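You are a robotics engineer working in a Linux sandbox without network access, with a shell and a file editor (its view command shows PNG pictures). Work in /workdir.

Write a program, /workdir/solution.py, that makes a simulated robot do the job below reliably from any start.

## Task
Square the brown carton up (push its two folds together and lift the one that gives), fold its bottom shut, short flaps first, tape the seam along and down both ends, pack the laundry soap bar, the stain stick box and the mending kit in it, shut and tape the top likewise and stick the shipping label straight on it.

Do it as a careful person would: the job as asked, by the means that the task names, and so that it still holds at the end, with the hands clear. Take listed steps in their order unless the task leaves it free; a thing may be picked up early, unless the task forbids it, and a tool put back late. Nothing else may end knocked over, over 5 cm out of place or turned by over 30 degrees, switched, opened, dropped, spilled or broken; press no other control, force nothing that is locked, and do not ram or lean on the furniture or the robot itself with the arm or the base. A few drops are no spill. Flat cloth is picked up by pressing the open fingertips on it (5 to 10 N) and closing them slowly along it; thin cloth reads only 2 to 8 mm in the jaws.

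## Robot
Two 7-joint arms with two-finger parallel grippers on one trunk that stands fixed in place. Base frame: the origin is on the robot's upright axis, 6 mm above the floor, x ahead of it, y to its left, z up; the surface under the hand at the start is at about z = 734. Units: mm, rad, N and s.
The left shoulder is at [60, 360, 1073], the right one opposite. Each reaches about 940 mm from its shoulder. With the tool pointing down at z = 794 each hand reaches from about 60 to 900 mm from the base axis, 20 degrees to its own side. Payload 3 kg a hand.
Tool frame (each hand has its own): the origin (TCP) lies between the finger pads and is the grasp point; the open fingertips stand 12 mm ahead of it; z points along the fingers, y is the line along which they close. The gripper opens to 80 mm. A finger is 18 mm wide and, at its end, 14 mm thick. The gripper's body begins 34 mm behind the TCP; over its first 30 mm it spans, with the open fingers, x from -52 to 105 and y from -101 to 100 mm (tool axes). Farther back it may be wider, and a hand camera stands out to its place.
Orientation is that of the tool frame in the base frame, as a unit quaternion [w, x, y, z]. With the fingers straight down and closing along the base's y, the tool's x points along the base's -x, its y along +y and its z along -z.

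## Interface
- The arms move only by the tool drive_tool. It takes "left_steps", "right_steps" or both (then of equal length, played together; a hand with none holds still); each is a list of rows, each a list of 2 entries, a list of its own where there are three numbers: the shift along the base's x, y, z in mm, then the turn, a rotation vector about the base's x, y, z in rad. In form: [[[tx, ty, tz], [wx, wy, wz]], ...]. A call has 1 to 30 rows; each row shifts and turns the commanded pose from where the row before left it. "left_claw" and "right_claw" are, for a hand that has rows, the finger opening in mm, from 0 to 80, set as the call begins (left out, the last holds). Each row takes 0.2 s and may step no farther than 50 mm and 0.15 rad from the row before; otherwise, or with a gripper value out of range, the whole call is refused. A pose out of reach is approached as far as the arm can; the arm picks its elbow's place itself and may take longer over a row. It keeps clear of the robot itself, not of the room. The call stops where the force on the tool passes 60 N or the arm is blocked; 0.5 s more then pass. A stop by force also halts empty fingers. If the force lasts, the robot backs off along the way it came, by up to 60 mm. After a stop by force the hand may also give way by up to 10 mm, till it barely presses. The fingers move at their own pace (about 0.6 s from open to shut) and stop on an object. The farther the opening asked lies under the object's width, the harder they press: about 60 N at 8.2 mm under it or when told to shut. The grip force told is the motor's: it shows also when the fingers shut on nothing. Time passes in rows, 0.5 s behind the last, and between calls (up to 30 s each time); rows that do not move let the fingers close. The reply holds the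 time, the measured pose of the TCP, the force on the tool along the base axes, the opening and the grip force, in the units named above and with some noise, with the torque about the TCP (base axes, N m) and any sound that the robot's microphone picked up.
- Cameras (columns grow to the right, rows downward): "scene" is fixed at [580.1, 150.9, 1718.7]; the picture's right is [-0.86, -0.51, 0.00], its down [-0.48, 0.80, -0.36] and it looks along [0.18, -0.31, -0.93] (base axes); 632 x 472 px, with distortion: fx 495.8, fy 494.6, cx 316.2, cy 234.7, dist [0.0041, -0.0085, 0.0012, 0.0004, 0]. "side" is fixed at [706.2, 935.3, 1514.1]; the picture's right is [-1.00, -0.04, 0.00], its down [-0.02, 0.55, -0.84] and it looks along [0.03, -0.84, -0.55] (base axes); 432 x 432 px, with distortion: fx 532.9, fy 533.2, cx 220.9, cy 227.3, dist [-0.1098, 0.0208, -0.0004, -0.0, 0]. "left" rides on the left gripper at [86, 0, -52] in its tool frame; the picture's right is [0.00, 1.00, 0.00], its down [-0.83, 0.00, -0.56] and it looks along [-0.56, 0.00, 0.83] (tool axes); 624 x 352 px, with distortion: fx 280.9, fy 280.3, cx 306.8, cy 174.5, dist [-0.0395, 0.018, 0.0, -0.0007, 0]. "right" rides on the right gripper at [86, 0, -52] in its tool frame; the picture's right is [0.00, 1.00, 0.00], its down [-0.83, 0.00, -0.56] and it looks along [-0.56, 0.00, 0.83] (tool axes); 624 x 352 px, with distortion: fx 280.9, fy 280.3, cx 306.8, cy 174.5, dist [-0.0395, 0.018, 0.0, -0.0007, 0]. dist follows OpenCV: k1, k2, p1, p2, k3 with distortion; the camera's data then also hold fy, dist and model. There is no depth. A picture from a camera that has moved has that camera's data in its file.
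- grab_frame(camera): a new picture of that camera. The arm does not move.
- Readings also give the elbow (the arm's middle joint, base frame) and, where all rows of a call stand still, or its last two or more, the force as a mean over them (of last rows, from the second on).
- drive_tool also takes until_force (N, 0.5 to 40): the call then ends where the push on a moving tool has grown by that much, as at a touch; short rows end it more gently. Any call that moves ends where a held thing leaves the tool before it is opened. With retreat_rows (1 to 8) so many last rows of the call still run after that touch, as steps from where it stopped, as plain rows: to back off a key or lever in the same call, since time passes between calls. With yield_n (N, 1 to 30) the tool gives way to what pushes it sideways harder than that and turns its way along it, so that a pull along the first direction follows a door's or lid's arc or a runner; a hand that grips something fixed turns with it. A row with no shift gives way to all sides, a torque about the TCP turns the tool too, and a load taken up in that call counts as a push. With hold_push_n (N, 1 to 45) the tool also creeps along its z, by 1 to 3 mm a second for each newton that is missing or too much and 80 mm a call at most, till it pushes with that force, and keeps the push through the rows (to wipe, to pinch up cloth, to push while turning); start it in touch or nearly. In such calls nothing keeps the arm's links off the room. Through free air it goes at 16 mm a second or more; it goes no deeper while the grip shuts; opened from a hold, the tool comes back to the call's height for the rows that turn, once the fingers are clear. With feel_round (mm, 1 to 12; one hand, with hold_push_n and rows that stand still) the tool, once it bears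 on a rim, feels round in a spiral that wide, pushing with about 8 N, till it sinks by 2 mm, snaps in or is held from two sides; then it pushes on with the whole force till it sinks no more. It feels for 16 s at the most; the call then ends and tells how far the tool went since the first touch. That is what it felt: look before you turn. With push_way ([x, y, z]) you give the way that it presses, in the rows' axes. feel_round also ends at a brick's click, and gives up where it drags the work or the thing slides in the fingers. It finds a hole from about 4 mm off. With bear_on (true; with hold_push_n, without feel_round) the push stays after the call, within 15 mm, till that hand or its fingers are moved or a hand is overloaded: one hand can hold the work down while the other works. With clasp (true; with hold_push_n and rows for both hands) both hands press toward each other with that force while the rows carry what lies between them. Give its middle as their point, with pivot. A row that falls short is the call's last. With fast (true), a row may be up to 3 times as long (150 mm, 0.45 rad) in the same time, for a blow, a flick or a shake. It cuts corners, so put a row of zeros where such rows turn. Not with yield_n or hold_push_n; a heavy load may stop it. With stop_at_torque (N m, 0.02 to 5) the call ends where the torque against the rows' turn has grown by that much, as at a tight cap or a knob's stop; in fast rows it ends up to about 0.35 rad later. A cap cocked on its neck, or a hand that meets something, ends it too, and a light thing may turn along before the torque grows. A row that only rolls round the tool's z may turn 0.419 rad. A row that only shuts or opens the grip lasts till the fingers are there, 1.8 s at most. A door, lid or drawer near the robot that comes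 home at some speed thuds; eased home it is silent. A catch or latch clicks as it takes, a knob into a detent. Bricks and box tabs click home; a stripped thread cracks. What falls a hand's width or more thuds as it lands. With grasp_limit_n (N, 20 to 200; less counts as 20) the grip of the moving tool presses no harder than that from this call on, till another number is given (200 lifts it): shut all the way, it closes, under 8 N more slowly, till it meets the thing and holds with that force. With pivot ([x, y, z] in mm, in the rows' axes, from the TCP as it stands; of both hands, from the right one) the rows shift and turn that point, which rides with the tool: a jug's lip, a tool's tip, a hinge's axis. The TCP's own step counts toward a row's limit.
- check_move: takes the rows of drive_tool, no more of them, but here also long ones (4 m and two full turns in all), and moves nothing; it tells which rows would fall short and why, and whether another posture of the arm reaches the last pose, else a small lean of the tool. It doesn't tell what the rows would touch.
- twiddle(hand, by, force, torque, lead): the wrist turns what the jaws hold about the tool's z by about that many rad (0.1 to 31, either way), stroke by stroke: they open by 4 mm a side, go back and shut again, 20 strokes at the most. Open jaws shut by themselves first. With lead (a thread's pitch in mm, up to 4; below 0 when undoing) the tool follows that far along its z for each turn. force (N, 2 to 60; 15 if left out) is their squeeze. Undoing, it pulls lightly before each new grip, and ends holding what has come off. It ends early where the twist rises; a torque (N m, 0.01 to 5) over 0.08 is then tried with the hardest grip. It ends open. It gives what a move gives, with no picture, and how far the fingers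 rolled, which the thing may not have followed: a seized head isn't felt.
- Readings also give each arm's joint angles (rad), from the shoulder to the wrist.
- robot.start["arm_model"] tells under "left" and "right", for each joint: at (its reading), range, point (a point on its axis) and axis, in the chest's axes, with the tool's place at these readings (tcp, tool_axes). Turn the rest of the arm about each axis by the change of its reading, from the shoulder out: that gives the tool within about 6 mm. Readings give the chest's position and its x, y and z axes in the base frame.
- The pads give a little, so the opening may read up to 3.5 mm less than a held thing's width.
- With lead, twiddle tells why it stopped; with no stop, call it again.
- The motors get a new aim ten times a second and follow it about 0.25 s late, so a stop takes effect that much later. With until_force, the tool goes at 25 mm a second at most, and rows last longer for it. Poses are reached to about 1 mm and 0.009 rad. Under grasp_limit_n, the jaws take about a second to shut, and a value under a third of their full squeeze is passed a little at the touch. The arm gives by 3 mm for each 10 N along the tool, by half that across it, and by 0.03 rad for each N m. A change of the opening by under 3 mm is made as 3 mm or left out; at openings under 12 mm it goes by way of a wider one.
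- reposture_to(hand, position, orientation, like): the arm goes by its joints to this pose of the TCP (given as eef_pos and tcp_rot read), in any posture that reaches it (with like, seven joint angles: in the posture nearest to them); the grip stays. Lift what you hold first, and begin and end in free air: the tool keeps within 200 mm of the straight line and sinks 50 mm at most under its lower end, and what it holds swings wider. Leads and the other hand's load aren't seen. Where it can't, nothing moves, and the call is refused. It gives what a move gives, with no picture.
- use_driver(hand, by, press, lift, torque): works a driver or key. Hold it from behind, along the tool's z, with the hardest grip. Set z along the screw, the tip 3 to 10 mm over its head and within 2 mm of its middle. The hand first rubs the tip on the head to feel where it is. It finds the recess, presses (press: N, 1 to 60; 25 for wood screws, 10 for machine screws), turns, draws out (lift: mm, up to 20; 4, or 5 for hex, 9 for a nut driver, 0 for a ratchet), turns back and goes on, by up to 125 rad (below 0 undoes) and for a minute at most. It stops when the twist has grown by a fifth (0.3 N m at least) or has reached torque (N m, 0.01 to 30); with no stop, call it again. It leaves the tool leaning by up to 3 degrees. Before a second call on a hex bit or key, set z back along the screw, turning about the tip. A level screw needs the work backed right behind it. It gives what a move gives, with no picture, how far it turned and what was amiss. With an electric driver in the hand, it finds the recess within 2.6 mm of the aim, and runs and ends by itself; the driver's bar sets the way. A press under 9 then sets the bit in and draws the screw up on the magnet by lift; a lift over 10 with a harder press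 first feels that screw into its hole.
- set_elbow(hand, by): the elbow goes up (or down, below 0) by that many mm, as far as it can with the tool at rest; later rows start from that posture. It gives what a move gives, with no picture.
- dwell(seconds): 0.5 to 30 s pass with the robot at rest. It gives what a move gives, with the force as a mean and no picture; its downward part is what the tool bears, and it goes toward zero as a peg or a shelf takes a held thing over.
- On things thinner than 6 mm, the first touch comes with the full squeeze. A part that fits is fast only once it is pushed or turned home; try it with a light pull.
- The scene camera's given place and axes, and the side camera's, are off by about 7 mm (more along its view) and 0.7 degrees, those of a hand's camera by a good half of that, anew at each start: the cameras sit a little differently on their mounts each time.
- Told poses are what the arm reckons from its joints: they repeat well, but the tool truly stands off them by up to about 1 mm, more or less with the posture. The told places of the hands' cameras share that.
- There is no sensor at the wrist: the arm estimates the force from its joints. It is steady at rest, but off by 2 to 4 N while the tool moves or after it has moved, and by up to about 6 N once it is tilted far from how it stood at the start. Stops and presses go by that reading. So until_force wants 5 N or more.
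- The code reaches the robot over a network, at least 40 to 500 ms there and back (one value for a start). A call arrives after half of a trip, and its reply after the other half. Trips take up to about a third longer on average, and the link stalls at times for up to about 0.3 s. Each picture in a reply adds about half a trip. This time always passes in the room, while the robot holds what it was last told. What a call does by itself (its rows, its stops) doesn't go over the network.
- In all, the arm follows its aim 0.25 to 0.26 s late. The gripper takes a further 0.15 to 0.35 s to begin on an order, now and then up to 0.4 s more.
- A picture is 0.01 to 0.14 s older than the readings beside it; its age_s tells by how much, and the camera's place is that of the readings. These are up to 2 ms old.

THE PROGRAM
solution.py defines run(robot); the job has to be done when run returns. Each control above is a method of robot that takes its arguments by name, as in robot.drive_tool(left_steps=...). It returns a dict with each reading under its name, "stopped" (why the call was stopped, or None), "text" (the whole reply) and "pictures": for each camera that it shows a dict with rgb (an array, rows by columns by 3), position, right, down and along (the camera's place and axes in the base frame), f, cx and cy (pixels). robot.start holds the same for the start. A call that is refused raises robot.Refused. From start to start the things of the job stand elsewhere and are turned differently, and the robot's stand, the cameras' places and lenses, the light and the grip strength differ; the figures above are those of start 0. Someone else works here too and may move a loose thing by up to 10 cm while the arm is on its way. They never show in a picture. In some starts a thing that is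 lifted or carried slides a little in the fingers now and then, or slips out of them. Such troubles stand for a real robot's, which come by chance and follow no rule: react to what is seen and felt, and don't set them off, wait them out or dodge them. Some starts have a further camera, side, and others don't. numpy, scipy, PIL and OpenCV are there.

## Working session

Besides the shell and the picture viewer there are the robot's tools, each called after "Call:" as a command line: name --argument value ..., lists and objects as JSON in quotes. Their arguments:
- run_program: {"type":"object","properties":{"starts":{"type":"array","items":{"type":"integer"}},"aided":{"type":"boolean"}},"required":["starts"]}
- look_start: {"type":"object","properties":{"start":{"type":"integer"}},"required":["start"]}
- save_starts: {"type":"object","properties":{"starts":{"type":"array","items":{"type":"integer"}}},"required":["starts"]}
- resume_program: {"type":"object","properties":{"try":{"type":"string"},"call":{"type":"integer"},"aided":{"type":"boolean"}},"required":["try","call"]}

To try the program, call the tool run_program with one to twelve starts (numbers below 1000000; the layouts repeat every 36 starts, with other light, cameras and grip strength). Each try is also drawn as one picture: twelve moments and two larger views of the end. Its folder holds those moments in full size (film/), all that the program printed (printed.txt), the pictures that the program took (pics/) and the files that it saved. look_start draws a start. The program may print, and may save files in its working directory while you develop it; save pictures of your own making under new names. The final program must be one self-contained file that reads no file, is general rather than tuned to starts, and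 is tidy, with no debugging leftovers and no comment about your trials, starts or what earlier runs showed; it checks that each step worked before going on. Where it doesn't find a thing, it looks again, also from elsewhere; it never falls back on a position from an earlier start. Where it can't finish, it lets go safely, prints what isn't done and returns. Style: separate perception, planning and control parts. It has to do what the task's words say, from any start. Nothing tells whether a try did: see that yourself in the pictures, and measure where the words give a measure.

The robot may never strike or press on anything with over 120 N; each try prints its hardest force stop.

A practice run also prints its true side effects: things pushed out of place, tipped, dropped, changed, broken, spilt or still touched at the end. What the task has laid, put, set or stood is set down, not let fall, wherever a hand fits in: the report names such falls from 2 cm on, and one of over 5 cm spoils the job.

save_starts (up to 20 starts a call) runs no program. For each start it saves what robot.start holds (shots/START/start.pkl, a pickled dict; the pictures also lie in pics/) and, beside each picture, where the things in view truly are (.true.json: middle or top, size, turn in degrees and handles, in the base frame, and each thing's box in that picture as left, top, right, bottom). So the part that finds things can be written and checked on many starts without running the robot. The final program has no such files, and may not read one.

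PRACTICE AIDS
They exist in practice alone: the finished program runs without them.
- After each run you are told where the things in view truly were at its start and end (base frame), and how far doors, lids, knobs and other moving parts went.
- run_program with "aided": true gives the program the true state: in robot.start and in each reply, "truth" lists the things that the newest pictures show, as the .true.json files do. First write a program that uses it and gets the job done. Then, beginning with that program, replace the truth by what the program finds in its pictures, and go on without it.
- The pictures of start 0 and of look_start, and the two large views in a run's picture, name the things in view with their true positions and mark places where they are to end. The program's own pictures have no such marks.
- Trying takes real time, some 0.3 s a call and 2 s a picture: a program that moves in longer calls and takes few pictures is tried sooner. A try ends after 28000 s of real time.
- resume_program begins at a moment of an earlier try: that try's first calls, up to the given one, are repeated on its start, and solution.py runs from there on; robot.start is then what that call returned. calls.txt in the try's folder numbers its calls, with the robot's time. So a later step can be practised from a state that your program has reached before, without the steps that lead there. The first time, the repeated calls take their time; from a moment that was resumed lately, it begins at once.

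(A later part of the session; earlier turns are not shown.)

Call:
resume_program --try "151_start2156" --call 71 --aided true

```text
start 2156: the program ran to its end; ended at 260 s after 29 calls; force stops 1, the hardest at 64 N; side effects: none; picture: runs/153_start2156/film.png
truly, at the start (base frame, mm): brown carton middle [676.0, -125.0, 743.0], turned -88.0 degrees; laundry soap bar middle [586.0, 95.0, 758.0], turned 59.0 degrees; brown carton inside top [632.0, -127.0, 830.0], turned -88.0 degrees; stain stick box middle [613.0, 233.0, 759.0], turned 38.0 degrees; mending kit middle [719.0, 127.0, 755.0], turned -109.0 degrees; shipping label middle [872.0, 177.0, 816.0], turned -120.0 degrees; brown carton back bottom flap middle [589.0, -298.0, 753.0], turned to 0.0 degrees (shut 90.0, open 0.0); brown carton right bottom flap middle [594.0, -333.0, 746.0], turned to -0.0 degrees (shut 90.0, open 0.0); brown carton back wall middle [683.0, -295.0, 753.0], turned to 178.0 degrees (shut 90.0, open 0.0); brown carton right wall middle [684.0, -330.0, 746.0], turned to 2.0 degrees (shut 90.0, open 0.0); brown carton back top flap middle [776.0, -291.0, 753.0], turned to 0.0 degrees (shut 90.0, open 0.0); brown carton right top flap middle [774.0, -326.0, 746.0], turned to -0.0 degrees (shut 90.0, open 0.0); brown carton front bottom flap middle [582.0, -128.0, 743.0], turned to 0.0 degrees (shut 90.0, open 0.0); brown carton left bottom flap middle [585.0, -93.0, 750.0], turned to 0.0 degrees (shut 90.0, open 0.0); blue tape gun middle [728.0, -505.0, 770.0], turned 8.0 degrees; brown carton left wall middle [675.0, -90.0, 750.0], turned to 2.0 degrees (shut 90.0, open 0.0)
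truly, at the end (base frame, mm): brown carton middle [600.0, -282.0, 878.0], turned -90.0 degrees; laundry soap bar middle [586.0, 95.0, 758.0], turned 59.0 degrees; brown carton inside top [687.0, -283.0, 922.0], turned -90.0 degrees; stain stick box middle [613.0, 233.0, 759.0], turned 38.0 degrees; mending kit middle [719.0, 127.0, 755.0], turned -109.0 degrees; shipping label middle [872.0, 177.0, 816.0], turned -120.0 degrees; brown carton front bottom flap middle [599.0, -282.0, 972.0], turned to -1.5 degrees (shut 90.0, open 0.0); brown carton left bottom flap middle [688.0, -202.0, 923.0], turned to 91.6 degrees (shut 90.0, open 0.0); brown carton right bottom flap middle [686.0, -360.0, 921.0], turned to 94.5 degrees (shut 90.0, open 0.0); brown carton left wall middle [688.0, -159.0, 878.0], turned to 91.2 degrees (shut 90.0, open 0.0); brown carton right wall middle [687.0, -403.0, 878.0], turned to 91.2 degrees (shut 90.0, open 0.0); brown carton back bottom flap middle [775.0, -280.0, 972.0], turned to -1.5 degrees (shut 90.0, open 0.0); brown carton back wall middle [774.0, -280.0, 878.0], turned to 88.8 degrees (shut 90.0, open 0.0); brown carton left top flap middle [688.0, -159.0, 788.0], turned to 0.0 degrees (shut 90.0, open 0.0); brown carton right top flap middle [687.0, -402.0, 788.0], turned to 1.3 degrees (shut 90.0, open 0.0); brown carton front top flap middle [602.0, -282.0, 784.0], turned to 1.8 degrees (shut 90.0, open 0.0)
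truly, parts that move: brown carton back bottom flap turns from 90 (shut) to 0 (open) degrees: 0 at the start, -1.5 to 0 on the way, -1.5 at the end; brown carton right bottom flap turns from 90 (shut) to 0 (open) degrees: -0 at the start, -0 to 156.9 on the way, 94.5 at the end; brown carton back wall turns from 90 (shut) to 0 (open) degrees: 178 at the start, 87.8 to 178 on the way, 88.8 at the end; brown carton right wall turns from 90 (shut) to 0 (open) degrees: 2 at the start, 2 to 92.2 on the way, 91.2 at the end; brown carton back top flap turns from 90 (shut) to 0 (open) degrees: 0 at the start, 0 to 0 on the way, 0 at the end; brown carton right top flap turns from 90 (shut) to 0 (open) degrees: -0 at the start, -0 to 1.3 on the way, 1.3 at the end; brown carton front bottom flap turns from 90 (shut) to 0 (open) degrees: 0 at the start, -1.5 to 0.1 on the way, -1.5 at the end; brown carton left bottom flap turns from 90 (shut) to 0 (open) degrees: 0 at the start, 0 to 152.3 on the way, 91.6 at the end
ALL DONE sim 259s real 48s
```

```bash
cd /workdir && cp bak/solution_151.py solution.py; d=$(ls -d runs/15[3-9]_start2156 | tail -1); grep -a . $d/log.txt | sed 's/ q[-0-9.,]*//g; s/ soap.*tape:[^ ]*//' | cut -c1-220 | head -50
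```

```text
=== STEP 3 fold the bottom's short flaps call 71 real 0s cpu 0s
[72] _fs PIC right carto:603,-283,878/-90/t90 lb=81 rb=84 bw=88 lw=92 rw=92
[73] _fs PIC left carto:603,-283,878/-90/t90 lb=81 rb=84 bw=88 lw=92 rw=92
[74] 216s wait<_fs dwell |l 678,-152,941 F3,-0,5 g79.7/0.6 |r 706,-400,940 F1,-1,5 g79.7
      T carto:603,-283,878/-90/t90 lb=82 rb=85 bw=88 lw=92 rw=92
[76] 218s _fs  |l 671,-137,968 F1,-0,2 g79.7 |r 700,-413,969 F2,-2,1 g79.7
      T carto:600,-283,878/-90/t90 lb=50 rb=56 bw=88 lw=92 rw=92
[78] 219s _fs  |l 671,-137,1058 F1,0,0 g79.7 |r 700,-413,1059 F-0,-2,1 g79.7
      T carto:600,-283,878/-90/t90 lb=47 rb=49 bw=88 lw=92 rw=92
[80] 224s _cross<travel  |l 560,-125,1142 F0,-2,-0 g79.7 |r 560,-425,1143 F-1,1,-0 g79.7
[81] 226s travel<look  |l 560,-125,1142 F0,-2,-0 g79.7 |r 560,-425,1143 F-1,1,-0 g79.7
[82] 227s travel<look  |l 561,-126,1146 F-0,0,1 g79.7 |r 560,-425,1145 F-2,1,0 g79.7
[83] snap<look PIC left carto:600,-283,878/-90/t90 soap:586,95,758/59 stick:613,233,759/38 kit:719,127,755/-109 label:872,177,816/-120 lb=47 rb=49 ft=2 bw=88 lw=92 rw=92
[84] snap<look PIC right carto:600,-283,878/-90/t90 soap:586,95,758/59 stick:613,233,759/38 kit:719,127,755/-109 label:872,177,816/-120 lb=47 rb=49 ft=2 bw=88 lw=92 rw=92
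     fit_standing -> (690.2,-281.6,90.4 -0.80 [-3.12 -0.08]) 
     short_flap_angle -> 42 
     short_flap_angle -> 54 
[42, 54]
[85] 232s _cross<travel  |l 673,-81,1054 F1,-1,0 g79.7 |r 705,-482,1054 F-1,-1,0 g79.7
[86] 234s travel<fold_short_flaps  |l 674,-81,1054 F1,-0,1 g79.7 |r 706,-483,1053 F-1,-2,-0 g79.7
[87] 235s fold_short_flaps<_fs  |l 674,-81,994 F1,0,-0 g79.7 |r 706,-483,994 F1,-1,4 g79.7
      T carto:600,-283,878/-90/t90 lb=47 rb=49 bw=88 lw=92 rw=92
[89] 242s fold_short_flaps<_fs  |l 673,-141,901 F-0,-3,4 g79.9/1.5 |r 706,-422,901 F0,3,4 g79.9/1.2
      T carto:600,-283,878/-90/t90 lb=152 rb=156 bw=88 lw=92 rw=92
[91] 249s wait<fold_short_flaps dwell |l 674,-140,901 F-0,-2,4 g79.7/1.4 |r 706,-423,901 F-0,2,4 g79.9/1.5
      T carto:600,-283,878/-90/t90 lb=152 rb=157 bw=88 lw=92 rw=92
[93] 251s fold_short_flaps<_fs  |l 675,-145,969 F1,-1,-1 g79.7 |r 706,-419,970 F-1,-0,-0 g79.7
      T carto:600,-282,878/-90/t90 lb=92 rb=94 bw=89 lw=91 rw=91
[95] 253s fold_short_flaps<_fs  |l 674,-145,1060 F0,-0,-1 g79.7 |r 705,-418,1060 F-0,-1,1 g79.7
      T carto:600,-282,878/-90/t90 lb=92 rb=94 bw=89 lw=91 rw=91
[97] 258s _cross<travel  |l 565,-132,1144 F1,-0,2 g79.7 |r 565,-430,1145 F0,1,-1 g79.7
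[98] 259s travel<look  |l 565,-132,1144 F1,0,1 g79.7 |r 565,-430,1145 F0,0,-1 g79.7
[99] snap<look PIC left carto:600,-282,878/-90/t90 soap:586,95,758/59 stick:613,233,759/38 kit:719,127,755/-109 label:872,177,816/-120 lb=92 rb=94 ft=2 bw=89 lw=91 rw=91
[100] snap<look PIC right carto:600,-282,878/-90/t90 soap:586,95,758/59 stick:613,233,759/38 kit:719,127,755/-109 label:872,177,816/-120 lb=92 rb=94 ft=2 bw=89 lw=91 rw=91
     fit_standing -> (689.7,-278.6,89.8 -3.87 [-2.93 -1.24]) 
     short_flap_angle -> 90 
     short_flap_angle -> 91 
```

```bash
cd /workdir && ./build final && cp -r src bak/src_154 && cp solution.py bak/solution_154.py && awk 'length>120' solution.py | wc -l; diff bak/solution_151.py solution.py
```

```text
0
2463c2463
<         """Bends the short flaps far in, together lest the carton slide, till they rest level."""
---
>         """Bends the short flaps far in, together lest the carton slide, and anew if they catch or spring back."""
2473c2473
<             arms.move(flaps(np.linspace(-10, bend, 22)))
---
>             caught = arms.move(flaps(np.linspace(-10, bend, 22)), until_force=35)
2475c2475
<             arms.move(flaps(range(140, 49, -15)))
---
>             arms.move(flaps([50] if caught else range(140, 49, -15)))
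```

Call:
run_program --starts '[2161,2162,2163,2164,2165,2166,2167,2168,2169,2170,2171,2172]'

```text
start 2161: the program ran to its end; ended at 1281 s after 592 calls; force stops 0; side effects: none; picture: runs/154_start2161/film.png
truly, at the start (base frame, mm): brown carton middle [583.0, 7.0, 751.0], turned -93.0 degrees; laundry soap bar middle [420.0, 140.0, 766.0], turned -88.0 degrees; brown carton inside top [539.0, 9.0, 838.0], turned -93.0 degrees; stain stick box middle [449.0, 238.0, 767.0], turned 16.0 degrees; mending kit middle [571.0, 213.0, 763.0], turned -86.0 degrees; shipping label middle [675.0, 252.0, 824.0], turned -109.0 degrees; label feeder middle [700.0, 243.0, 787.0], turned -109.0 degrees; brown carton back wall middle [575.0, -163.0, 761.0], turned to 178.0 degrees (shut 90.0, open 0.0); brown carton back bottom flap middle [481.0, -158.0, 761.0], turned to 0.0 degrees (shut 90.0, open 0.0); brown carton right bottom flap middle [483.0, -193.0, 754.0], turned to -0.0 degrees (shut 90.0, open 0.0); brown carton right wall middle [573.0, -198.0, 754.0], turned to 2.0 degrees (shut 90.0, open 0.0); brown carton back top flap middle [668.0, -167.0, 761.0], turned to 0.0 degrees (shut 90.0, open 0.0); brown carton front bottom flap middle [490.0, 12.0, 751.0], turned to 0.0 degrees (shut 90.0, open 0.0); brown carton left bottom flap middle [495.0, 47.0, 758.0], turned to 0.0 degrees (shut 90.0, open 0.0); brown carton left wall middle [585.0, 42.0, 758.0], turned to 2.0 degrees (shut 90.0, open 0.0); brown carton right top flap middle [663.0, -202.0, 754.0], turned to -0.0 degrees (shut 90.0, open 0.0)
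truly, at the end (base frame, mm): brown carton middle [630.0, -46.0, 802.0], turned -180.0 degrees; laundry soap bar middle [604.0, 30.0, 772.0], turned 90.0 degrees; brown carton inside top [630.0, 41.0, 757.0], turned -180.0 degrees; stain stick box middle [651.0, 13.0, 773.0], turned 91.0 degrees; mending kit middle [622.0, 4.0, 804.0], turned 92.0 degrees; shipping label middle [624.0, 87.0, 854.0], turned -89.0 degrees
truly, parts that move: brown carton back wall turns from 90 (shut) to 0 (open) degrees: 178 at the start, 45 to 178 on the way, 92.1 at the end; brown carton back bottom flap turns from 90 (shut) to 0 (open) degrees: 0 at the start, 0 to 90.3 on the way, 90 at the end; brown carton right bottom flap turns from 90 (shut) to 0 (open) degrees: -0 at the start, -0 to 151.1 on the way, 89.7 at the end; brown carton right wall turns from 90 (shut) to 0 (open) degrees: 2 at the start, 2 to 135 on the way, 87.9 at the end; brown carton back top flap turns from 90 (shut) to 0 (open) degrees: 0 at the start, 0 to 90.3 on the way, 90.2 at the end; brown carton front bottom flap turns from 90 (shut) to 0 (open) degrees: 0 at the start, -0.2 to 90.3 on the way, 90 at the end; brown carton left bottom flap turns from 90 (shut) to 0 (open) degrees: 0 at the start, 0 to 152.5 on the way, 89.7 at the end; brown carton left wall turns from 90 (shut) to 0 (open) degrees: 2 at the start, 2 to 135 on the way, 87.9 at the end

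start 2162: the program ran to its end; ended at 1494 s after 584 calls; force stops 0; side effects: none; picture: runs/154_start2162/film.png
truly, at the start (base frame, mm): brown carton middle [602.0, -132.0, 735.0], turned -84.0 degrees; laundry soap bar middle [576.0, 73.0, 750.0], turned 175.0 degrees; brown carton inside top [557.0, -137.0, 821.0], turned -84.0 degrees; stain stick box middle [439.0, 116.0, 751.0], turned -74.0 degrees; mending kit middle [608.0, 188.0, 747.0], turned -167.0 degrees; shipping label middle [728.0, 148.0, 808.0], turned -100.0 degrees; brown carton back bottom flap middle [525.0, -310.0, 744.0], turned to 0.0 degrees (shut 90.0, open 0.0); brown carton front bottom flap middle [508.0, -141.0, 735.0], turned to 0.0 degrees (shut 90.0, open 0.0); brown carton left bottom flap middle [509.0, -106.0, 741.0], turned to 0.0 degrees (shut 90.0, open 0.0); brown carton back wall middle [618.0, -301.0, 744.0], turned to 178.0 degrees (shut 90.0, open 0.0); brown carton left wall middle [598.0, -97.0, 741.0], turned to 2.0 degrees (shut 90.0, open 0.0); label feeder middle [754.0, 144.0, 770.0], turned -100.0 degrees; brown carton right wall middle [622.0, -336.0, 738.0], turned to 2.0 degrees (shut 90.0, open 0.0); brown carton left top flap middle [688.0, -88.0, 741.0], turned to 0.0 degrees (shut 90.0, open 0.0); brown carton back top flap middle [712.0, -292.0, 744.0], turned to 0.0 degrees (shut 90.0, open 0.0); brown carton front top flap middle [695.0, -123.0, 735.0], turned to 0.0 degrees (shut 90.0, open 0.0)
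truly, at the end (base frame, mm): brown carton middle [678.0, 24.0, 785.0], turned -10.0 degrees; laundry soap bar middle [642.0, -70.0, 756.0], turned 81.0 degrees; brown carton inside top [663.0, -62.0, 741.0], turned -10.0 degrees; stain stick box middle [688.0, -93.0, 757.0], turned 81.0 degrees; shipping label middle [671.0, -17.0, 838.0], turned -99.0 degrees
truly, parts that move: brown carton back bottom flap turns from 90 (shut) to 0 (open) degrees: 0 at the start, 0 to 90.3 on the way, 90 at the end; brown carton front bottom flap turns from 90 (shut) to 0 (open) degrees: 0 at the start, 0 to 90.3 on the way, 90 at the end; brown carton left bottom flap turns from 90 (shut) to 0 (open) degrees: 0 at the start, 0 to 151.4 on the way, 89.7 at the end; brown carton back wall turns from 90 (shut) to 0 (open) degrees: 178 at the start, 45 to 178 on the way, 92.2 at the end; brown carton left wall turns from 90 (shut) to 0 (open) degrees: 2 at the start, 2 to 135 on the way, 87.8 at the end; brown carton right wall turns from 90 (shut) to 0 (open) degrees: 2 at the start, 2 to 135 on the way, 87.8 at the end; brown carton left top flap turns from 90 (shut) to 0 (open) degrees: 0 at the start, -0.1 to 151.1 on the way, 90.7 at the end; brown carton back top flap turns from 90 (shut) to 0 (open) degrees: 0 at the start, -0.6 to 90.3 on the way, 90.2 at the end

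start 2163: the program ran to its end; ended at 1374 s after 571 calls; force stops 0; side effects: none; picture: runs/154_start2163/film.png
truly, at the start (base frame, mm): brown carton middle [733.0, -156.0, 733.0], turned -93.0 degrees; laundry soap bar middle [771.0, 35.0, 748.0], turned -1.0 degrees; brown carton inside top [688.0, -153.0, 820.0], turned -93.0 degrees; stain stick box middle [643.0, 35.0, 749.0], turned 3.0 degrees; mending kit middle [716.0, 131.0, 745.0], turned -55.0 degrees; shipping label middle [920.0, 140.0, 806.0], turned -70.0 degrees; brown carton back bottom flap middle [630.0, -320.0, 743.0], turned to 0.0 degrees (shut 90.0, open 0.0); brown carton right bottom flap middle [632.0, -356.0, 736.0], turned to -0.0 degrees (shut 90.0, open 0.0); brown carton front bottom flap middle [639.0, -151.0, 733.0], turned to 0.0 degrees (shut 90.0, open 0.0); brown carton left bottom flap middle [645.0, -116.0, 740.0], turned to 0.0 degrees (shut 90.0, open 0.0); brown carton back wall middle [724.0, -325.0, 743.0], turned to 178.0 degrees (shut 90.0, open 0.0); brown carton right wall middle [722.0, -361.0, 736.0], turned to 2.0 degrees (shut 90.0, open 0.0); brown carton left wall middle [735.0, -121.0, 740.0], turned to 2.0 degrees (shut 90.0, open 0.0); label feeder middle [945.0, 149.0, 769.0], turned -70.0 degrees; brown carton back top flap middle [818.0, -330.0, 743.0], turned to 0.0 degrees (shut 90.0, open 0.0); brown carton right top flap middle [812.0, -365.0, 736.0], turned to -0.0 degrees (shut 90.0, open 0.0)
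truly, at the end (base frame, mm): brown carton middle [700.0, -251.0, 783.0], turned 170.0 degrees; laundry soap bar middle [687.0, -183.0, 754.0], turned 81.0 degrees; brown carton inside top [715.0, -166.0, 739.0], turned 170.0 degrees; stain stick box middle [732.0, -197.0, 755.0], turned 82.0 degrees; mending kit middle [702.0, -199.0, 786.0], turned 82.0 degrees; shipping label middle [716.0, -122.0, 836.0], turned -99.0 degrees
truly, parts that move: brown carton back bottom flap turns from 90 (shut) to 0 (open) degrees: 0 at the start, 0 to 90.4 on the way, 90 at the end; brown carton right bottom flap turns from 90 (shut) to 0 (open) degrees: -0 at the start, -0 to 152.8 on the way, 89.7 at the end; brown carton front bottom flap turns from 90 (shut) to 0 (open) degrees: 0 at the start, 0 to 90.3 on the way, 90 at the end; brown carton left bottom flap turns from 90 (shut) to 0 (open) degrees: 0 at the start, 0 to 152.4 on the way, 89.7 at the end; brown carton back wall turns from 90 (shut) to 0 (open) degrees: 178 at the start, 45 to 178 on the way, 92.1 at the end; brown carton right wall turns from 90 (shut) to 0 (open) degrees: 2 at the start, 2 to 135 on the way, 87.9 at the end; brown carton left wall turns from 90 (shut) to 0 (open) degrees: 2 at the start, 2 to 135 on the way, 87.9 at the end; brown carton back top flap turns from 90 (shut) to 0 (open) degrees: 0 at the start, -0.1 to 90.3 on the way, 90.2 at the end

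start 2164: the program ran to its end; ended at 1265 s after 581 calls; force stops 0; side effects: none; picture: runs/154_start2164/film.png
truly, at the start (base frame, mm): brown carton middle [639.0, -221.0, 748.0], turned -103.0 degrees; laundry soap bar middle [577.0, -14.0, 763.0], turned 161.0 degrees; brown carton inside top [596.0, -211.0, 835.0], turned -103.0 degrees; stain stick box middle [554.0, 94.0, 764.0], turned 159.0 degrees; mending kit middle [661.0, 114.0, 760.0], turned -93.0 degrees; shipping label middle [759.0, 27.0, 822.0], turned -103.0 degrees; brown carton back bottom flap middle [510.0, -366.0, 758.0], turned to 0.0 degrees (shut 90.0, open 0.0); brown carton right bottom flap middle [505.0, -401.0, 751.0], turned to -0.0 degrees (shut 90.0, open 0.0); brown carton front bottom flap middle [548.0, -200.0, 748.0], turned to 0.0 degrees (shut 90.0, open 0.0); brown carton back wall middle [601.0, -387.0, 758.0], turned to 178.0 degrees (shut 90.0, open 0.0); brown carton left bottom flap middle [559.0, -167.0, 755.0], turned to 0.0 degrees (shut 90.0, open 0.0); brown carton right wall middle [593.0, -421.0, 751.0], turned to 2.0 degrees (shut 90.0, open 0.0); brown carton left wall middle [647.0, -187.0, 755.0], turned to 2.0 degrees (shut 90.0, open 0.0); brown carton back top flap middle [692.0, -408.0, 758.0], turned to 0.0 degrees (shut 90.0, open 0.0); brown carton right top flap middle [681.0, -441.0, 751.0], turned to -0.0 degrees (shut 90.0, open 0.0); brown carton front top flap middle [730.0, -242.0, 748.0], turned to 0.0 degrees (shut 90.0, open 0.0)
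truly, at the end (base frame, mm): brown carton middle [693.0, -216.0, 799.0], turned 166.0 degrees; laundry soap bar middle [687.0, -136.0, 769.0], turned 76.0 degrees; brown carton inside top [714.0, -132.0, 754.0], turned 166.0 degrees; mending kit middle [697.0, -163.0, 801.0], turned 77.0 degrees; shipping label middle [717.0, -88.0, 851.0], turned -104.0 degrees
truly, parts that move: brown carton back bottom flap turns from 90 (shut) to 0 (open) degrees: 0 at the start, -1.3 to 90.3 on the way, 90 at the end; brown carton right bottom flap turns from 90 (shut) to 0 (open) degrees: -0 at the start, -0 to 152 on the way, 89.7 at the end; brown carton front bottom flap turns from 90 (shut) to 0 (open) degrees: 0 at the start, -1.5 to 90.4 on the way, 90 at the end; brown carton back wall turns from 90 (shut) to 0 (open) degrees: 178 at the start, 45 to 178 on the way, 92.1 at the end; brown carton left bottom flap turns from 90 (shut) to 0 (open) degrees: 0 at the start, 0 to 152.4 on the way, 89.7 at the end; brown carton right wall turns from 90 (shut) to 0 (open) degrees: 2 at the start, 2 to 135 on the way, 87.9 at the end; brown carton left wall turns from 90 (shut) to 0 (open) degrees: 2 at the start, 2 to 135 on the way, 87.9 at the end; brown carton back top flap turns from 90 (shut) to 0 (open) degrees: 0 at the start, 0 to 90.3 on the way, 90.2 at the end

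start 2165: the program ran to its end; ended at 1350 s after 527 calls; force stops 0; side effects: none; picture: runs/154_start2165/film.png
truly, at the start (base frame, mm): brown carton middle [677.0, -107.0, 746.0], turned -87.0 degrees; laundry soap bar middle [543.0, 58.0, 761.0], turned 34.0 degrees; brown carton inside top [633.0, -109.0, 832.0], turned -87.0 degrees; stain stick box middle [539.0, 174.0, 762.0], turned -4.0 degrees; mending kit middle [695.0, 101.0, 758.0], turned 112.0 degrees; shipping label middle [794.0, 155.0, 819.0], turned -87.0 degrees; brown carton back wall middle [686.0, -276.0, 755.0], turned to 178.0 degrees (shut 90.0, open 0.0); brown carton back bottom flap middle [592.0, -281.0, 755.0], turned to 0.0 degrees (shut 90.0, open 0.0); brown carton right wall middle [687.0, -312.0, 749.0], turned to 2.0 degrees (shut 90.0, open 0.0); brown carton right bottom flap middle [598.0, -316.0, 749.0], turned to -0.0 degrees (shut 90.0, open 0.0); brown carton back top flap middle [779.0, -272.0, 755.0], turned to 0.0 degrees (shut 90.0, open 0.0); brown carton right top flap middle [777.0, -307.0, 749.0], turned to -0.0 degrees (shut 90.0, open 0.0); brown carton front bottom flap middle [583.0, -111.0, 746.0], turned to 0.0 degrees (shut 90.0, open 0.0); brown carton left wall middle [675.0, -71.0, 752.0], turned to 2.0 degrees (shut 90.0, open 0.0); brown carton left bottom flap middle [586.0, -76.0, 752.0], turned to 0.0 degrees (shut 90.0, open 0.0); brown carton front top flap middle [771.0, -102.0, 746.0], turned to 0.0 degrees (shut 90.0, open 0.0)
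truly, at the end (base frame, mm): brown carton middle [702.0, 25.0, 796.0], turned -10.0 degrees; laundry soap bar middle [664.0, -68.0, 767.0], turned 82.0 degrees; brown carton inside top [687.0, -61.0, 752.0], turned -10.0 degrees; stain stick box middle [708.0, -93.0, 767.0], turned 81.0 degrees; mending kit middle [678.0, -95.0, 799.0], turned -99.0 degrees; shipping label middle [694.0, -16.0, 849.0], turned -100.0 degrees
truly, parts that move: brown carton back wall turns from 90 (shut) to 0 (open) degrees: 178 at the start, 45 to 178 on the way, 92.2 at the end; brown carton back bottom flap turns from 90 (shut) to 0 (open) degrees: 0 at the start, 0 to 90.3 on the way, 90 at the end; brown carton right wall turns from 90 (shut) to 0 (open) degrees: 2 at the start, 2 to 135 on the way, 87.8 at the end; brown carton right bottom flap turns from 90 (shut) to 0 (open) degrees: -0 at the start, -0 to 151.1 on the way, 89.7 at the end; brown carton back top flap turns from 90 (shut) to 0 (open) degrees: 0 at the start, -0.3 to 90.3 on the way, 90.2 at the end; brown carton right top flap turns from 90 (shut) to 0 (open) degrees: -0 at the start, -0 to 151.1 on the way, 90.7 at the end; brown carton front bottom flap turns from 90 (shut) to 0 (open) degrees: 0 at the start, -0.1 to 90.3 on the way, 90 at the end; brown carton left wall turns from 90 (shut) to 0 (open) degrees: 2 at the start, 2 to 135 on the way, 87.8 at the end

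start 2166: the program ran to its end; ended at 1386 s after 588 calls; force stops 0; side effects: none; picture: runs/154_start2166/film.png
truly, at the start (base frame, mm): brown carton middle [725.0, -70.0, 745.0], turned -94.0 degrees; laundry soap bar middle [719.0, 110.0, 760.0], turned 167.0 degrees; brown carton inside top [680.0, -67.0, 831.0], turned -94.0 degrees; stain stick box middle [627.0, 218.0, 761.0], turned -135.0 degrees; mending kit middle [769.0, 202.0, 757.0], turned -94.0 degrees; shipping label middle [873.0, 175.0, 818.0], turned -94.0 degrees; brown carton back bottom flap middle [619.0, -233.0, 754.0], turned to 0.0 degrees (shut 90.0, open 0.0); brown carton front bottom flap middle [631.0, -64.0, 745.0], turned to 0.0 degrees (shut 90.0, open 0.0); brown carton right bottom flap middle [620.0, -268.0, 748.0], turned to -0.0 degrees (shut 90.0, open 0.0); brown carton left bottom flap middle [637.0, -29.0, 751.0], turned to 0.0 degrees (shut 90.0, open 0.0); brown carton back wall middle [712.0, -240.0, 754.0], turned to 178.0 degrees (shut 90.0, open 0.0); brown carton left wall middle [727.0, -35.0, 751.0], turned to 2.0 degrees (shut 90.0, open 0.0); brown carton back top flap middle [806.0, -246.0, 754.0], turned to 0.0 degrees (shut 90.0, open 0.0); brown carton front top flap middle [818.0, -77.0, 745.0], turned to 0.0 degrees (shut 90.0, open 0.0); brown carton left top flap middle [817.0, -42.0, 751.0], turned to 0.0 degrees (shut 90.0, open 0.0)
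truly, at the end (base frame, mm): brown carton middle [680.0, -152.0, 795.0], turned 170.0 degrees; laundry soap bar middle [713.0, -88.0, 766.0], turned -98.0 degrees; brown carton inside top [695.0, -66.0, 751.0], turned 170.0 degrees; stain stick box middle [662.0, -88.0, 767.0], turned -101.0 degrees; mending kit middle [693.0, -101.0, 798.0], turned -98.0 degrees; shipping label middle [697.0, -22.0, 848.0], turned -100.0 degrees
truly, parts that move: brown carton back bottom flap turns from 90 (shut) to 0 (open) degrees: 0 at the start, -1.1 to 90.4 on the way, 90 at the end; brown carton front bottom flap turns from 90 (shut) to 0 (open) degrees: 0 at the start, -0.3 to 90.4 on the way, 90 at the end; brown carton right bottom flap turns from 90 (shut) to 0 (open) degrees: -0 at the start, -0 to 152.2 on the way, 89.8 at the end; brown carton left bottom flap turns from 90 (shut) to 0 (open) degrees: 0 at the start, 0 to 153.1 on the way, 89.7 at the end; brown carton back wall turns from 90 (shut) to 0 (open) degrees: 178 at the start, 45 to 178 on the way, 92.2 at the end; brown carton left wall turns from 90 (shut) to 0 (open) degrees: 2 at the start, 2 to 135 on the way, 87.8 at the end; brown carton back top flap turns from 90 (shut) to 0 (open) degrees: 0 at the start, -0.3 to 90.3 on the way, 90.2 at the end; brown carton front top flap turns from 90 (shut) to 0 (open) degrees: 0 at the start, 0 to 90.4 on the way, 90.2 at the end

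start 2167: the program ran to its end; ended at 1250 s after 539 calls; force stops 0; side effects: none; picture: runs/154_start2167/film.png
truly, at the start (base frame, mm): brown carton middle [540.0, -235.0, 735.0], turned -87.0 degrees; laundry soap bar middle [470.0, -1.0, 751.0], turned 158.0 degrees; brown carton inside top [495.0, -238.0, 822.0], turned -87.0 degrees; stain stick box middle [527.0, 78.0, 752.0], turned 177.0 degrees; mending kit middle [616.0, -24.0, 748.0], turned -24.0 degrees; shipping label middle [791.0, -1.0, 809.0], turned -83.0 degrees; brown carton back bottom flap middle [454.0, -410.0, 745.0], turned to 0.0 degrees (shut 90.0, open 0.0); brown carton back wall middle [548.0, -405.0, 745.0], turned to 178.0 degrees (shut 90.0, open 0.0); brown carton right bottom flap middle [460.0, -445.0, 738.0], turned to -0.0 degrees (shut 90.0, open 0.0); brown carton right wall middle [550.0, -440.0, 738.0], turned to 2.0 degrees (shut 90.0, open 0.0); brown carton front bottom flap middle [446.0, -240.0, 735.0], turned to 0.0 degrees (shut 90.0, open 0.0); brown carton back top flap middle [642.0, -400.0, 745.0], turned to 0.0 degrees (shut 90.0, open 0.0); brown carton left bottom flap middle [448.0, -205.0, 742.0], turned to 0.0 degrees (shut 90.0, open 0.0); brown carton left wall middle [538.0, -200.0, 742.0], turned to 2.0 degrees (shut 90.0, open 0.0); blue tape gun middle [607.0, -587.0, 763.0], turned 6.0 degrees; brown carton front top flap middle [634.0, -231.0, 735.0], turned to 0.0 degrees (shut 90.0, open 0.0)
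truly, at the end (base frame, mm): brown carton middle [597.0, -354.0, 786.0], turned -170.0 degrees; laundry soap bar middle [599.0, -251.0, 757.0], turned -79.0 degrees; brown carton inside top [582.0, -268.0, 741.0], turned -170.0 degrees; stain stick box middle [546.0, -245.0, 757.0], turned -78.0 degrees; mending kit middle [578.0, -232.0, 789.0], turned 101.0 degrees; shipping label middle [568.0, -227.0, 839.0], turned -79.0 degrees; blue tape gun middle [606.0, -594.0, 763.0], turned 6.0 degrees; brown carton right top flap middle [501.0, -281.0, 833.0], turned to 89.9 degrees (shut 90.0, open 0.0); brown carton front top flap middle [590.0, -311.0, 837.0], turned to 90.2 degrees (shut 90.0, open 0.0); brown carton right wall middle [459.0, -290.0, 786.0], turned to 87.8 degrees (shut 90.0, open 0.0)
truly, parts that move: brown carton back bottom flap turns from 90 (shut) to 0 (open) degrees: 0 at the start, -0.3 to 90.3 on the way, 90 at the end; brown carton back wall turns from 90 (shut) to 0 (open) degrees: 178 at the start, 45 to 178 on the way, 92.2 at the end; brown carton right bottom flap turns from 90 (shut) to 0 (open) degrees: -0 at the start, -0 to 153.1 on the way, 89.7 at the end; brown carton right wall turns from 90 (shut) to 0 (open) degrees: 2 at the start, 2 to 135 on the way, 87.8 at the end; brown carton front bottom flap turns from 90 (shut) to 0 (open) degrees: 0 at the start, 0 to 90.3 on the way, 90 at the end; brown carton back top flap turns from 90 (shut) to 0 (open) degrees: 0 at the start, -0.4 to 90.3 on the way, 90.2 at the end; brown carton left bottom flap turns from 90 (shut) to 0 (open) degrees: 0 at the start, 0 to 153 on the way, 89.7 at the end; brown carton left wall turns from 90 (shut) to 0 (open) degrees: 2 at the start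, 2 to 135 on the way, 87.8 at the end

start 2168: the program ran to its end; ended at 1240 s after 520 calls; force stops 0; side effects: none; picture: runs/154_start2168/film.png
truly, at the start (base frame, mm): brown carton middle [600.0, -112.0, 741.0], turned -70.0 degrees; laundry soap bar middle [608.0, 75.0, 756.0], turned -8.0 degrees; brown carton inside top [559.0, -127.0, 828.0], turned -70.0 degrees; stain stick box middle [502.0, 192.0, 757.0], turned -120.0 degrees; mending kit middle [597.0, 182.0, 753.0], turned -89.0 degrees; shipping label middle [736.0, 168.0, 814.0], turned -90.0 degrees; label feeder middle [762.0, 168.0, 777.0], turned -90.0 degrees; brown carton back wall middle [660.0, -271.0, 751.0], turned to 178.0 degrees (shut 90.0, open 0.0); brown carton back bottom flap middle [572.0, -304.0, 751.0], turned to 0.0 degrees (shut 90.0, open 0.0); brown carton right bottom flap middle [588.0, -335.0, 744.0], turned to -0.0 degrees (shut 90.0, open 0.0); brown carton front bottom flap middle [513.0, -145.0, 741.0], turned to 0.0 degrees (shut 90.0, open 0.0); brown carton back top flap middle [748.0, -238.0, 751.0], turned to 0.0 degrees (shut 90.0, open 0.0); brown carton left wall middle [588.0, -79.0, 748.0], turned to 2.0 degrees (shut 90.0, open 0.0); brown carton left bottom flap middle [504.0, -110.0, 748.0], turned to 0.0 degrees (shut 90.0, open 0.0); brown carton front top flap middle [688.0, -79.0, 741.0], turned to 0.0 degrees (shut 90.0, open 0.0); brown carton left top flap middle [672.0, -48.0, 748.0], turned to 0.0 degrees (shut 90.0, open 0.0)
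truly, at the end (base frame, mm): brown carton middle [703.0, 31.0, 792.0], turned -10.0 degrees; laundry soap bar middle [662.0, -62.0, 762.0], turned -99.0 degrees; brown carton inside top [688.0, -55.0, 747.0], turned -10.0 degrees; stain stick box middle [705.0, -87.0, 763.0], turned -100.0 degrees; mending kit middle [675.0, -88.0, 794.0], turned 79.0 degrees; shipping label middle [692.0, -11.0, 844.0], turned -99.0 degrees; blue tape gun middle [663.0, -534.0, 768.0], turned 20.0 degrees
truly, parts that move: brown carton back wall turns from 90 (shut) to 0 (open) degrees: 178 at the start, 45 to 178 on the way, 88.9 at the end; brown carton back bottom flap turns from 90 (shut) to 0 (open) degrees: 0 at the start, 0 to 90.3 on the way, 90 at the end; brown carton right bottom flap turns from 90 (shut) to 0 (open) degrees: -0 at the start, -0 to 152.2 on the way, 89.7 at the end; brown carton front bottom flap turns from 90 (shut) to 0 (open) degrees: 0 at the start, -0.3 to 90.3 on the way, 90 at the end; brown carton back top flap turns from 90 (shut) to 0 (open) degrees: 0 at the start, -0.4 to 90.3 on the way, 90.2 at the end; brown carton left wall turns from 90 (shut) to 0 (open) degrees: 2 at the start, 2 to 135 on the way, 91.1 at the end; brown carton left bottom flap turns from 90 (shut) to 0 (open) degrees: 0 at the start, -0.1 to 152.2 on the way, 89.7 at the end; brown carton front top flap turns from 90 (shut) to 0 (open) degrees: 0 at the start, 0 to 90.3 on the way, 90.2 at the end

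start 2169: the program ran to its end; ended at 1491 s after 663 calls; force stops 0; side effects: none; picture: runs/154_start2169/film.png
truly, at the start (base frame, mm): brown carton middle [779.0, -244.0, 745.0], turned -98.0 degrees; laundry soap bar middle [642.0, -48.0, 760.0], turned 124.0 degrees; brown carton inside top [734.0, -237.0, 831.0], turned -98.0 degrees; stain stick box middle [631.0, 48.0, 761.0], turned -7.0 degrees; mending kit middle [745.0, -24.0, 757.0], turned -82.0 degrees; shipping label middle [837.0, 18.0, 818.0], turned -95.0 degrees; brown carton back bottom flap middle [661.0, -398.0, 755.0], turned to 0.0 degrees (shut 90.0, open 0.0); brown carton right bottom flap middle [660.0, -434.0, 748.0], turned to -0.0 degrees (shut 90.0, open 0.0); brown carton front bottom flap middle [686.0, -230.0, 745.0], turned to 0.0 degrees (shut 90.0, open 0.0); label feeder middle [863.0, 16.0, 780.0], turned -95.0 degrees; brown carton left bottom flap middle [695.0, -196.0, 752.0], turned to 0.0 degrees (shut 90.0, open 0.0); brown carton back wall middle [754.0, -412.0, 755.0], turned to 178.0 degrees (shut 90.0, open 0.0); brown carton right wall middle [749.0, -447.0, 748.0], turned to 2.0 degrees (shut 90.0, open 0.0)
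truly, at the end (base frame, mm): brown carton middle [733.0, -46.0, 795.0], turned -15.0 degrees; laundry soap bar middle [729.0, -152.0, 766.0], turned 75.0 degrees; brown carton inside top [710.0, -130.0, 751.0], turned -15.0 degrees; stain stick box middle [682.0, -152.0, 767.0], turned 75.0 degrees; mending kit middle [699.0, -166.0, 798.0], turned 76.0 degrees; shipping label middle [721.0, -86.0, 848.0], turned -104.0 degrees
truly, parts that move: brown carton back bottom flap turns from 90 (shut) to 0 (open) degrees: 0 at the start, 0 to 90.3 on the way, 90 at the end; brown carton right bottom flap turns from 90 (shut) to 0 (open) degrees: -0 at the start, -0 to 148.9 on the way, 89.7 at the end; brown carton front bottom flap turns from 90 (shut) to 0 (open) degrees: 0 at the start, 0 to 90.3 on the way, 90 at the end; brown carton left bottom flap turns from 90 (shut) to 0 (open) degrees: 0 at the start, 0 to 152.7 on the way, 89.7 at the end; brown carton back wall turns from 90 (shut) to 0 (open) degrees: 178 at the start, 45 to 178 on the way, 92.1 at the end; brown carton right wall turns from 90 (shut) to 0 (open) degrees: 2 at the start, 2 to 135 on the way, 87.9 at the end; brown carton left wall turns from 90 (shut) to 0 (open) degrees: 2 at the start, 2 to 135 on the way, 87.9 at the end; brown carton right top flap turns from 90 (shut) to 0 (open) degrees: -0 at the start, -0 to 152.2 on the way, 91.1 at the end

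start 2170: the program ran to its end; ended at 1552 s after 585 calls; force stops 0; side effects: none; picture: runs/154_start2170/film.png
truly, at the start (base frame, mm): brown carton middle [715.0, -168.0, 743.0], turned -89.0 degrees; laundry soap bar middle [786.0, 19.0, 758.0], turned 3.0 degrees; brown carton inside top [670.0, -169.0, 830.0], turned -89.0 degrees; stain stick box middle [601.0, 137.0, 759.0], turned 2.0 degrees; mending kit middle [624.0, 56.0, 755.0], turned 157.0 degrees; shipping label middle [812.0, 119.0, 816.0], turned -88.0 degrees; brown carton back bottom flap middle [625.0, -340.0, 753.0], turned to 0.0 degrees (shut 90.0, open 0.0); brown carton back wall middle [719.0, -338.0, 753.0], turned to 178.0 degrees (shut 90.0, open 0.0); brown carton front bottom flap middle [621.0, -170.0, 743.0], turned to 0.0 degrees (shut 90.0, open 0.0); brown carton left bottom flap middle [624.0, -135.0, 750.0], turned to 0.0 degrees (shut 90.0, open 0.0); brown carton left wall middle [714.0, -133.0, 750.0], turned to 2.0 degrees (shut 90.0, open 0.0); label feeder middle [838.0, 120.0, 779.0], turned -88.0 degrees; brown carton back top flap middle [813.0, -336.0, 753.0], turned to 0.0 degrees (shut 90.0, open 0.0); brown carton front top flap middle [809.0, -166.0, 743.0], turned to 0.0 degrees (shut 90.0, open 0.0); brown carton left top flap middle [804.0, -131.0, 750.0], turned to 0.0 degrees (shut 90.0, open 0.0); blue tape gun middle [732.0, -575.0, 770.0], turned 12.0 degrees
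truly, at the end (base frame, mm): brown carton middle [703.0, 26.0, 794.0], turned -10.0 degrees; laundry soap bar middle [666.0, -67.0, 764.0], turned 80.0 degrees; brown carton inside top [687.0, -60.0, 749.0], turned -10.0 degrees; stain stick box middle [710.0, -93.0, 765.0], turned 81.0 degrees; mending kit middle [679.0, -94.0, 796.0], turned 81.0 degrees; shipping label middle [694.0, -16.0, 846.0], turned -99.0 degrees
truly, parts that move: brown carton back bottom flap turns from 90 (shut) to 0 (open) degrees: 0 at the start, -0.6 to 90.3 on the way, 90 at the end; brown carton back wall turns from 90 (shut) to 0 (open) degrees: 178 at the start, 45 to 178 on the way, 92.2 at the end; brown carton front bottom flap turns from 90 (shut) to 0 (open) degrees: 0 at the start, -0.1 to 90.3 on the way, 90 at the end; brown carton left bottom flap turns from 90 (shut) to 0 (open) degrees: 0 at the start, 0 to 152.5 on the way, 89.7 at the end; brown carton left wall turns from 90 (shut) to 0 (open) degrees: 2 at the start, 2 to 135 on the way, 87.8 at the end; brown carton back top flap turns from 90 (shut) to 0 (open) degrees: 0 at the start, -1.2 to 90.3 on the way, 90.2 at the end; brown carton front top flap turns from 90 (shut) to 0 (open) degrees: 0 at the start, 0 to 90.4 on the way, 90.2 at the end; brown carton left top flap turns from 90 (shut) to 0 (open) degrees: 0 at the start, -1.5 to 154.7 on the way, 92.4 at the end

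start 2171: the program ran to its end; ended at 1212 s after 517 calls; force stops 0; side effects: none; picture: runs/154_start2171/film.png
truly, at the start (base frame, mm): brown carton middle [604.0, -43.0, 746.0], turned -86.0 degrees; laundry soap bar middle [576.0, 127.0, 761.0], turned -13.0 degrees; brown carton inside top [559.0, -46.0, 833.0], turned -86.0 degrees; stain stick box middle [504.0, 231.0, 762.0], turned 4.0 degrees; mending kit middle [605.0, 246.0, 758.0], turned 79.0 degrees; shipping label middle [716.0, 220.0, 819.0], turned -86.0 degrees; label feeder middle [742.0, 222.0, 782.0], turned -86.0 degrees; brown carton back wall middle [616.0, -212.0, 756.0], turned to 178.0 degrees (shut 90.0, open 0.0); brown carton back bottom flap middle [522.0, -219.0, 756.0], turned to 0.0 degrees (shut 90.0, open 0.0); brown carton back top flap middle [709.0, -206.0, 756.0], turned to 0.0 degrees (shut 90.0, open 0.0); brown carton front bottom flap middle [510.0, -50.0, 746.0], turned to 0.0 degrees (shut 90.0, open 0.0); blue tape gun middle [658.0, -476.0, 773.0], turned 14.0 degrees; brown carton left wall middle [601.0, -8.0, 753.0], turned to 2.0 degrees (shut 90.0, open 0.0); brown carton front top flap middle [697.0, -36.0, 746.0], turned to 0.0 degrees (shut 90.0, open 0.0); brown carton left bottom flap middle [512.0, -14.0, 753.0], turned to 0.0 degrees (shut 90.0, open 0.0); brown carton left top flap middle [691.0, -2.0, 753.0], turned to 0.0 degrees (shut 90.0, open 0.0)
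truly, at the end (base frame, mm): brown carton middle [691.0, 28.0, 797.0], turned -10.0 degrees; laundry soap bar middle [700.0, -73.0, 767.0], turned -100.0 degrees; brown carton inside top [675.0, -57.0, 752.0], turned -10.0 degrees; stain stick box middle [649.0, -80.0, 768.0], turned -100.0 degrees; mending kit middle [680.0, -94.0, 799.0], turned 81.0 degrees; shipping label middle [682.0, -12.0, 849.0], turned -99.0 degrees; blue tape gun middle [659.0, -474.0, 773.0], turned 13.0 degrees
truly, parts that move: brown carton back wall turns from 90 (shut) to 0 (open) degrees: 178 at the start, 45 to 178 on the way, 91.9 at the end; brown carton back bottom flap turns from 90 (shut) to 0 (open) degrees: 0 at the start, 0 to 90.3 on the way, 90 at the end; brown carton back top flap turns from 90 (shut) to 0 (open) degrees: 0 at the start, -0.5 to 90.4 on the way, 90.3 at the end; brown carton front bottom flap turns from 90 (shut) to 0 (open) degrees: 0 at the start, -0.2 to 90.4 on the way, 90 at the end; brown carton left wall turns from 90 (shut) to 0 (open) degrees: 2 at the start, 2 to 135 on the way, 88.1 at the end; brown carton front top flap turns from 90 (shut) to 0 (open) degrees: 0 at the start, 0 to 90.3 on the way, 90.2 at the end; brown carton left bottom flap turns from 90 (shut) to 0 (open) degrees: 0 at the start, 0 to 153.1 on the way, 89.7 at the end; brown carton left top flap turns from 90 (shut) to 0 (open) degrees: 0 at the start, 0 to 145.7 on the way, 90 at the end

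start 2172: the program ran to its end; ended at 1301 s after 570 calls; force stops 0; side effects: none; picture: runs/154_start2172/film.png
truly, at the start (base frame, mm): brown carton middle [586.0, -161.0, 744.0], turned -88.0 degrees; laundry soap bar middle [570.0, 41.0, 759.0], turned 176.0 degrees; brown carton inside top [541.0, -163.0, 831.0], turned -88.0 degrees; stain stick box middle [598.0, 118.0, 760.0], turned 0.0 degrees; mending kit middle [676.0, 28.0, 756.0], turned -102.0 degrees; shipping label middle [822.0, 67.0, 817.0], turned -123.0 degrees; brown carton back wall middle [593.0, -331.0, 754.0], turned to 178.0 degrees (shut 90.0, open 0.0); brown carton back top flap middle [687.0, -327.0, 754.0], turned to 0.0 degrees (shut 90.0, open 0.0); brown carton right wall middle [594.0, -366.0, 747.0], turned to 2.0 degrees (shut 90.0, open 0.0); brown carton right top flap middle [684.0, -362.0, 747.0], turned to -0.0 degrees (shut 90.0, open 0.0); brown carton back bottom flap middle [499.0, -335.0, 754.0], turned to 0.0 degrees (shut 90.0, open 0.0); brown carton right bottom flap middle [504.0, -370.0, 747.0], turned to -0.0 degrees (shut 90.0, open 0.0); brown carton front top flap middle [680.0, -157.0, 744.0], turned to 0.0 degrees (shut 90.0, open 0.0); brown carton left wall middle [585.0, -126.0, 751.0], turned to 2.0 degrees (shut 90.0, open 0.0); brown carton left top flap middle [674.0, -122.0, 751.0], turned to 0.0 degrees (shut 90.0, open 0.0); brown carton front bottom flap middle [492.0, -165.0, 744.0], turned to 0.0 degrees (shut 90.0, open 0.0)
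truly, at the end (base frame, mm): brown carton middle [682.0, -203.0, 795.0], turned 165.0 degrees; laundry soap bar middle [676.0, -122.0, 765.0], turned 75.0 degrees; brown carton inside top [705.0, -119.0, 750.0], turned 165.0 degrees; stain stick box middle [716.0, -153.0, 766.0], turned 75.0 degrees; mending kit middle [687.0, -153.0, 797.0], turned 76.0 degrees; shipping label middle [711.0, -74.0, 847.0], turned -104.0 degrees
truly, parts that move: brown carton back wall turns from 90 (shut) to 0 (open) degrees: 178 at the start, 45 to 178 on the way, 92.2 at the end; brown carton back top flap turns from 90 (shut) to 0 (open) degrees: 0 at the start, -0.2 to 90.3 on the way, 90.2 at the end; brown carton right wall turns from 90 (shut) to 0 (open) degrees: 2 at the start, 2 to 135 on the way, 87.8 at the end; brown carton right top flap turns from 90 (shut) to 0 (open) degrees: -0 at the start, -1.2 to 153.9 on the way, 92.1 at the end; brown carton back bottom flap turns from 90 (shut) to 0 (open) degrees: 0 at the start, 0 to 90.3 on the way, 90 at the end; brown carton right bottom flap turns from 90 (shut) to 0 (open) degrees: -0 at the start, -0 to 151 on the way, 89.7 at the end; brown carton front top flap turns from 90 (shut) to 0 (open) degrees: 0 at the start, -0.1 to 90.3 on the way, 90.2 at the end; brown carton left wall turns from 90 (shut) to 0 (open) degrees: 2 at the start, 2 to 135 on the way, 87.8 at the end
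```

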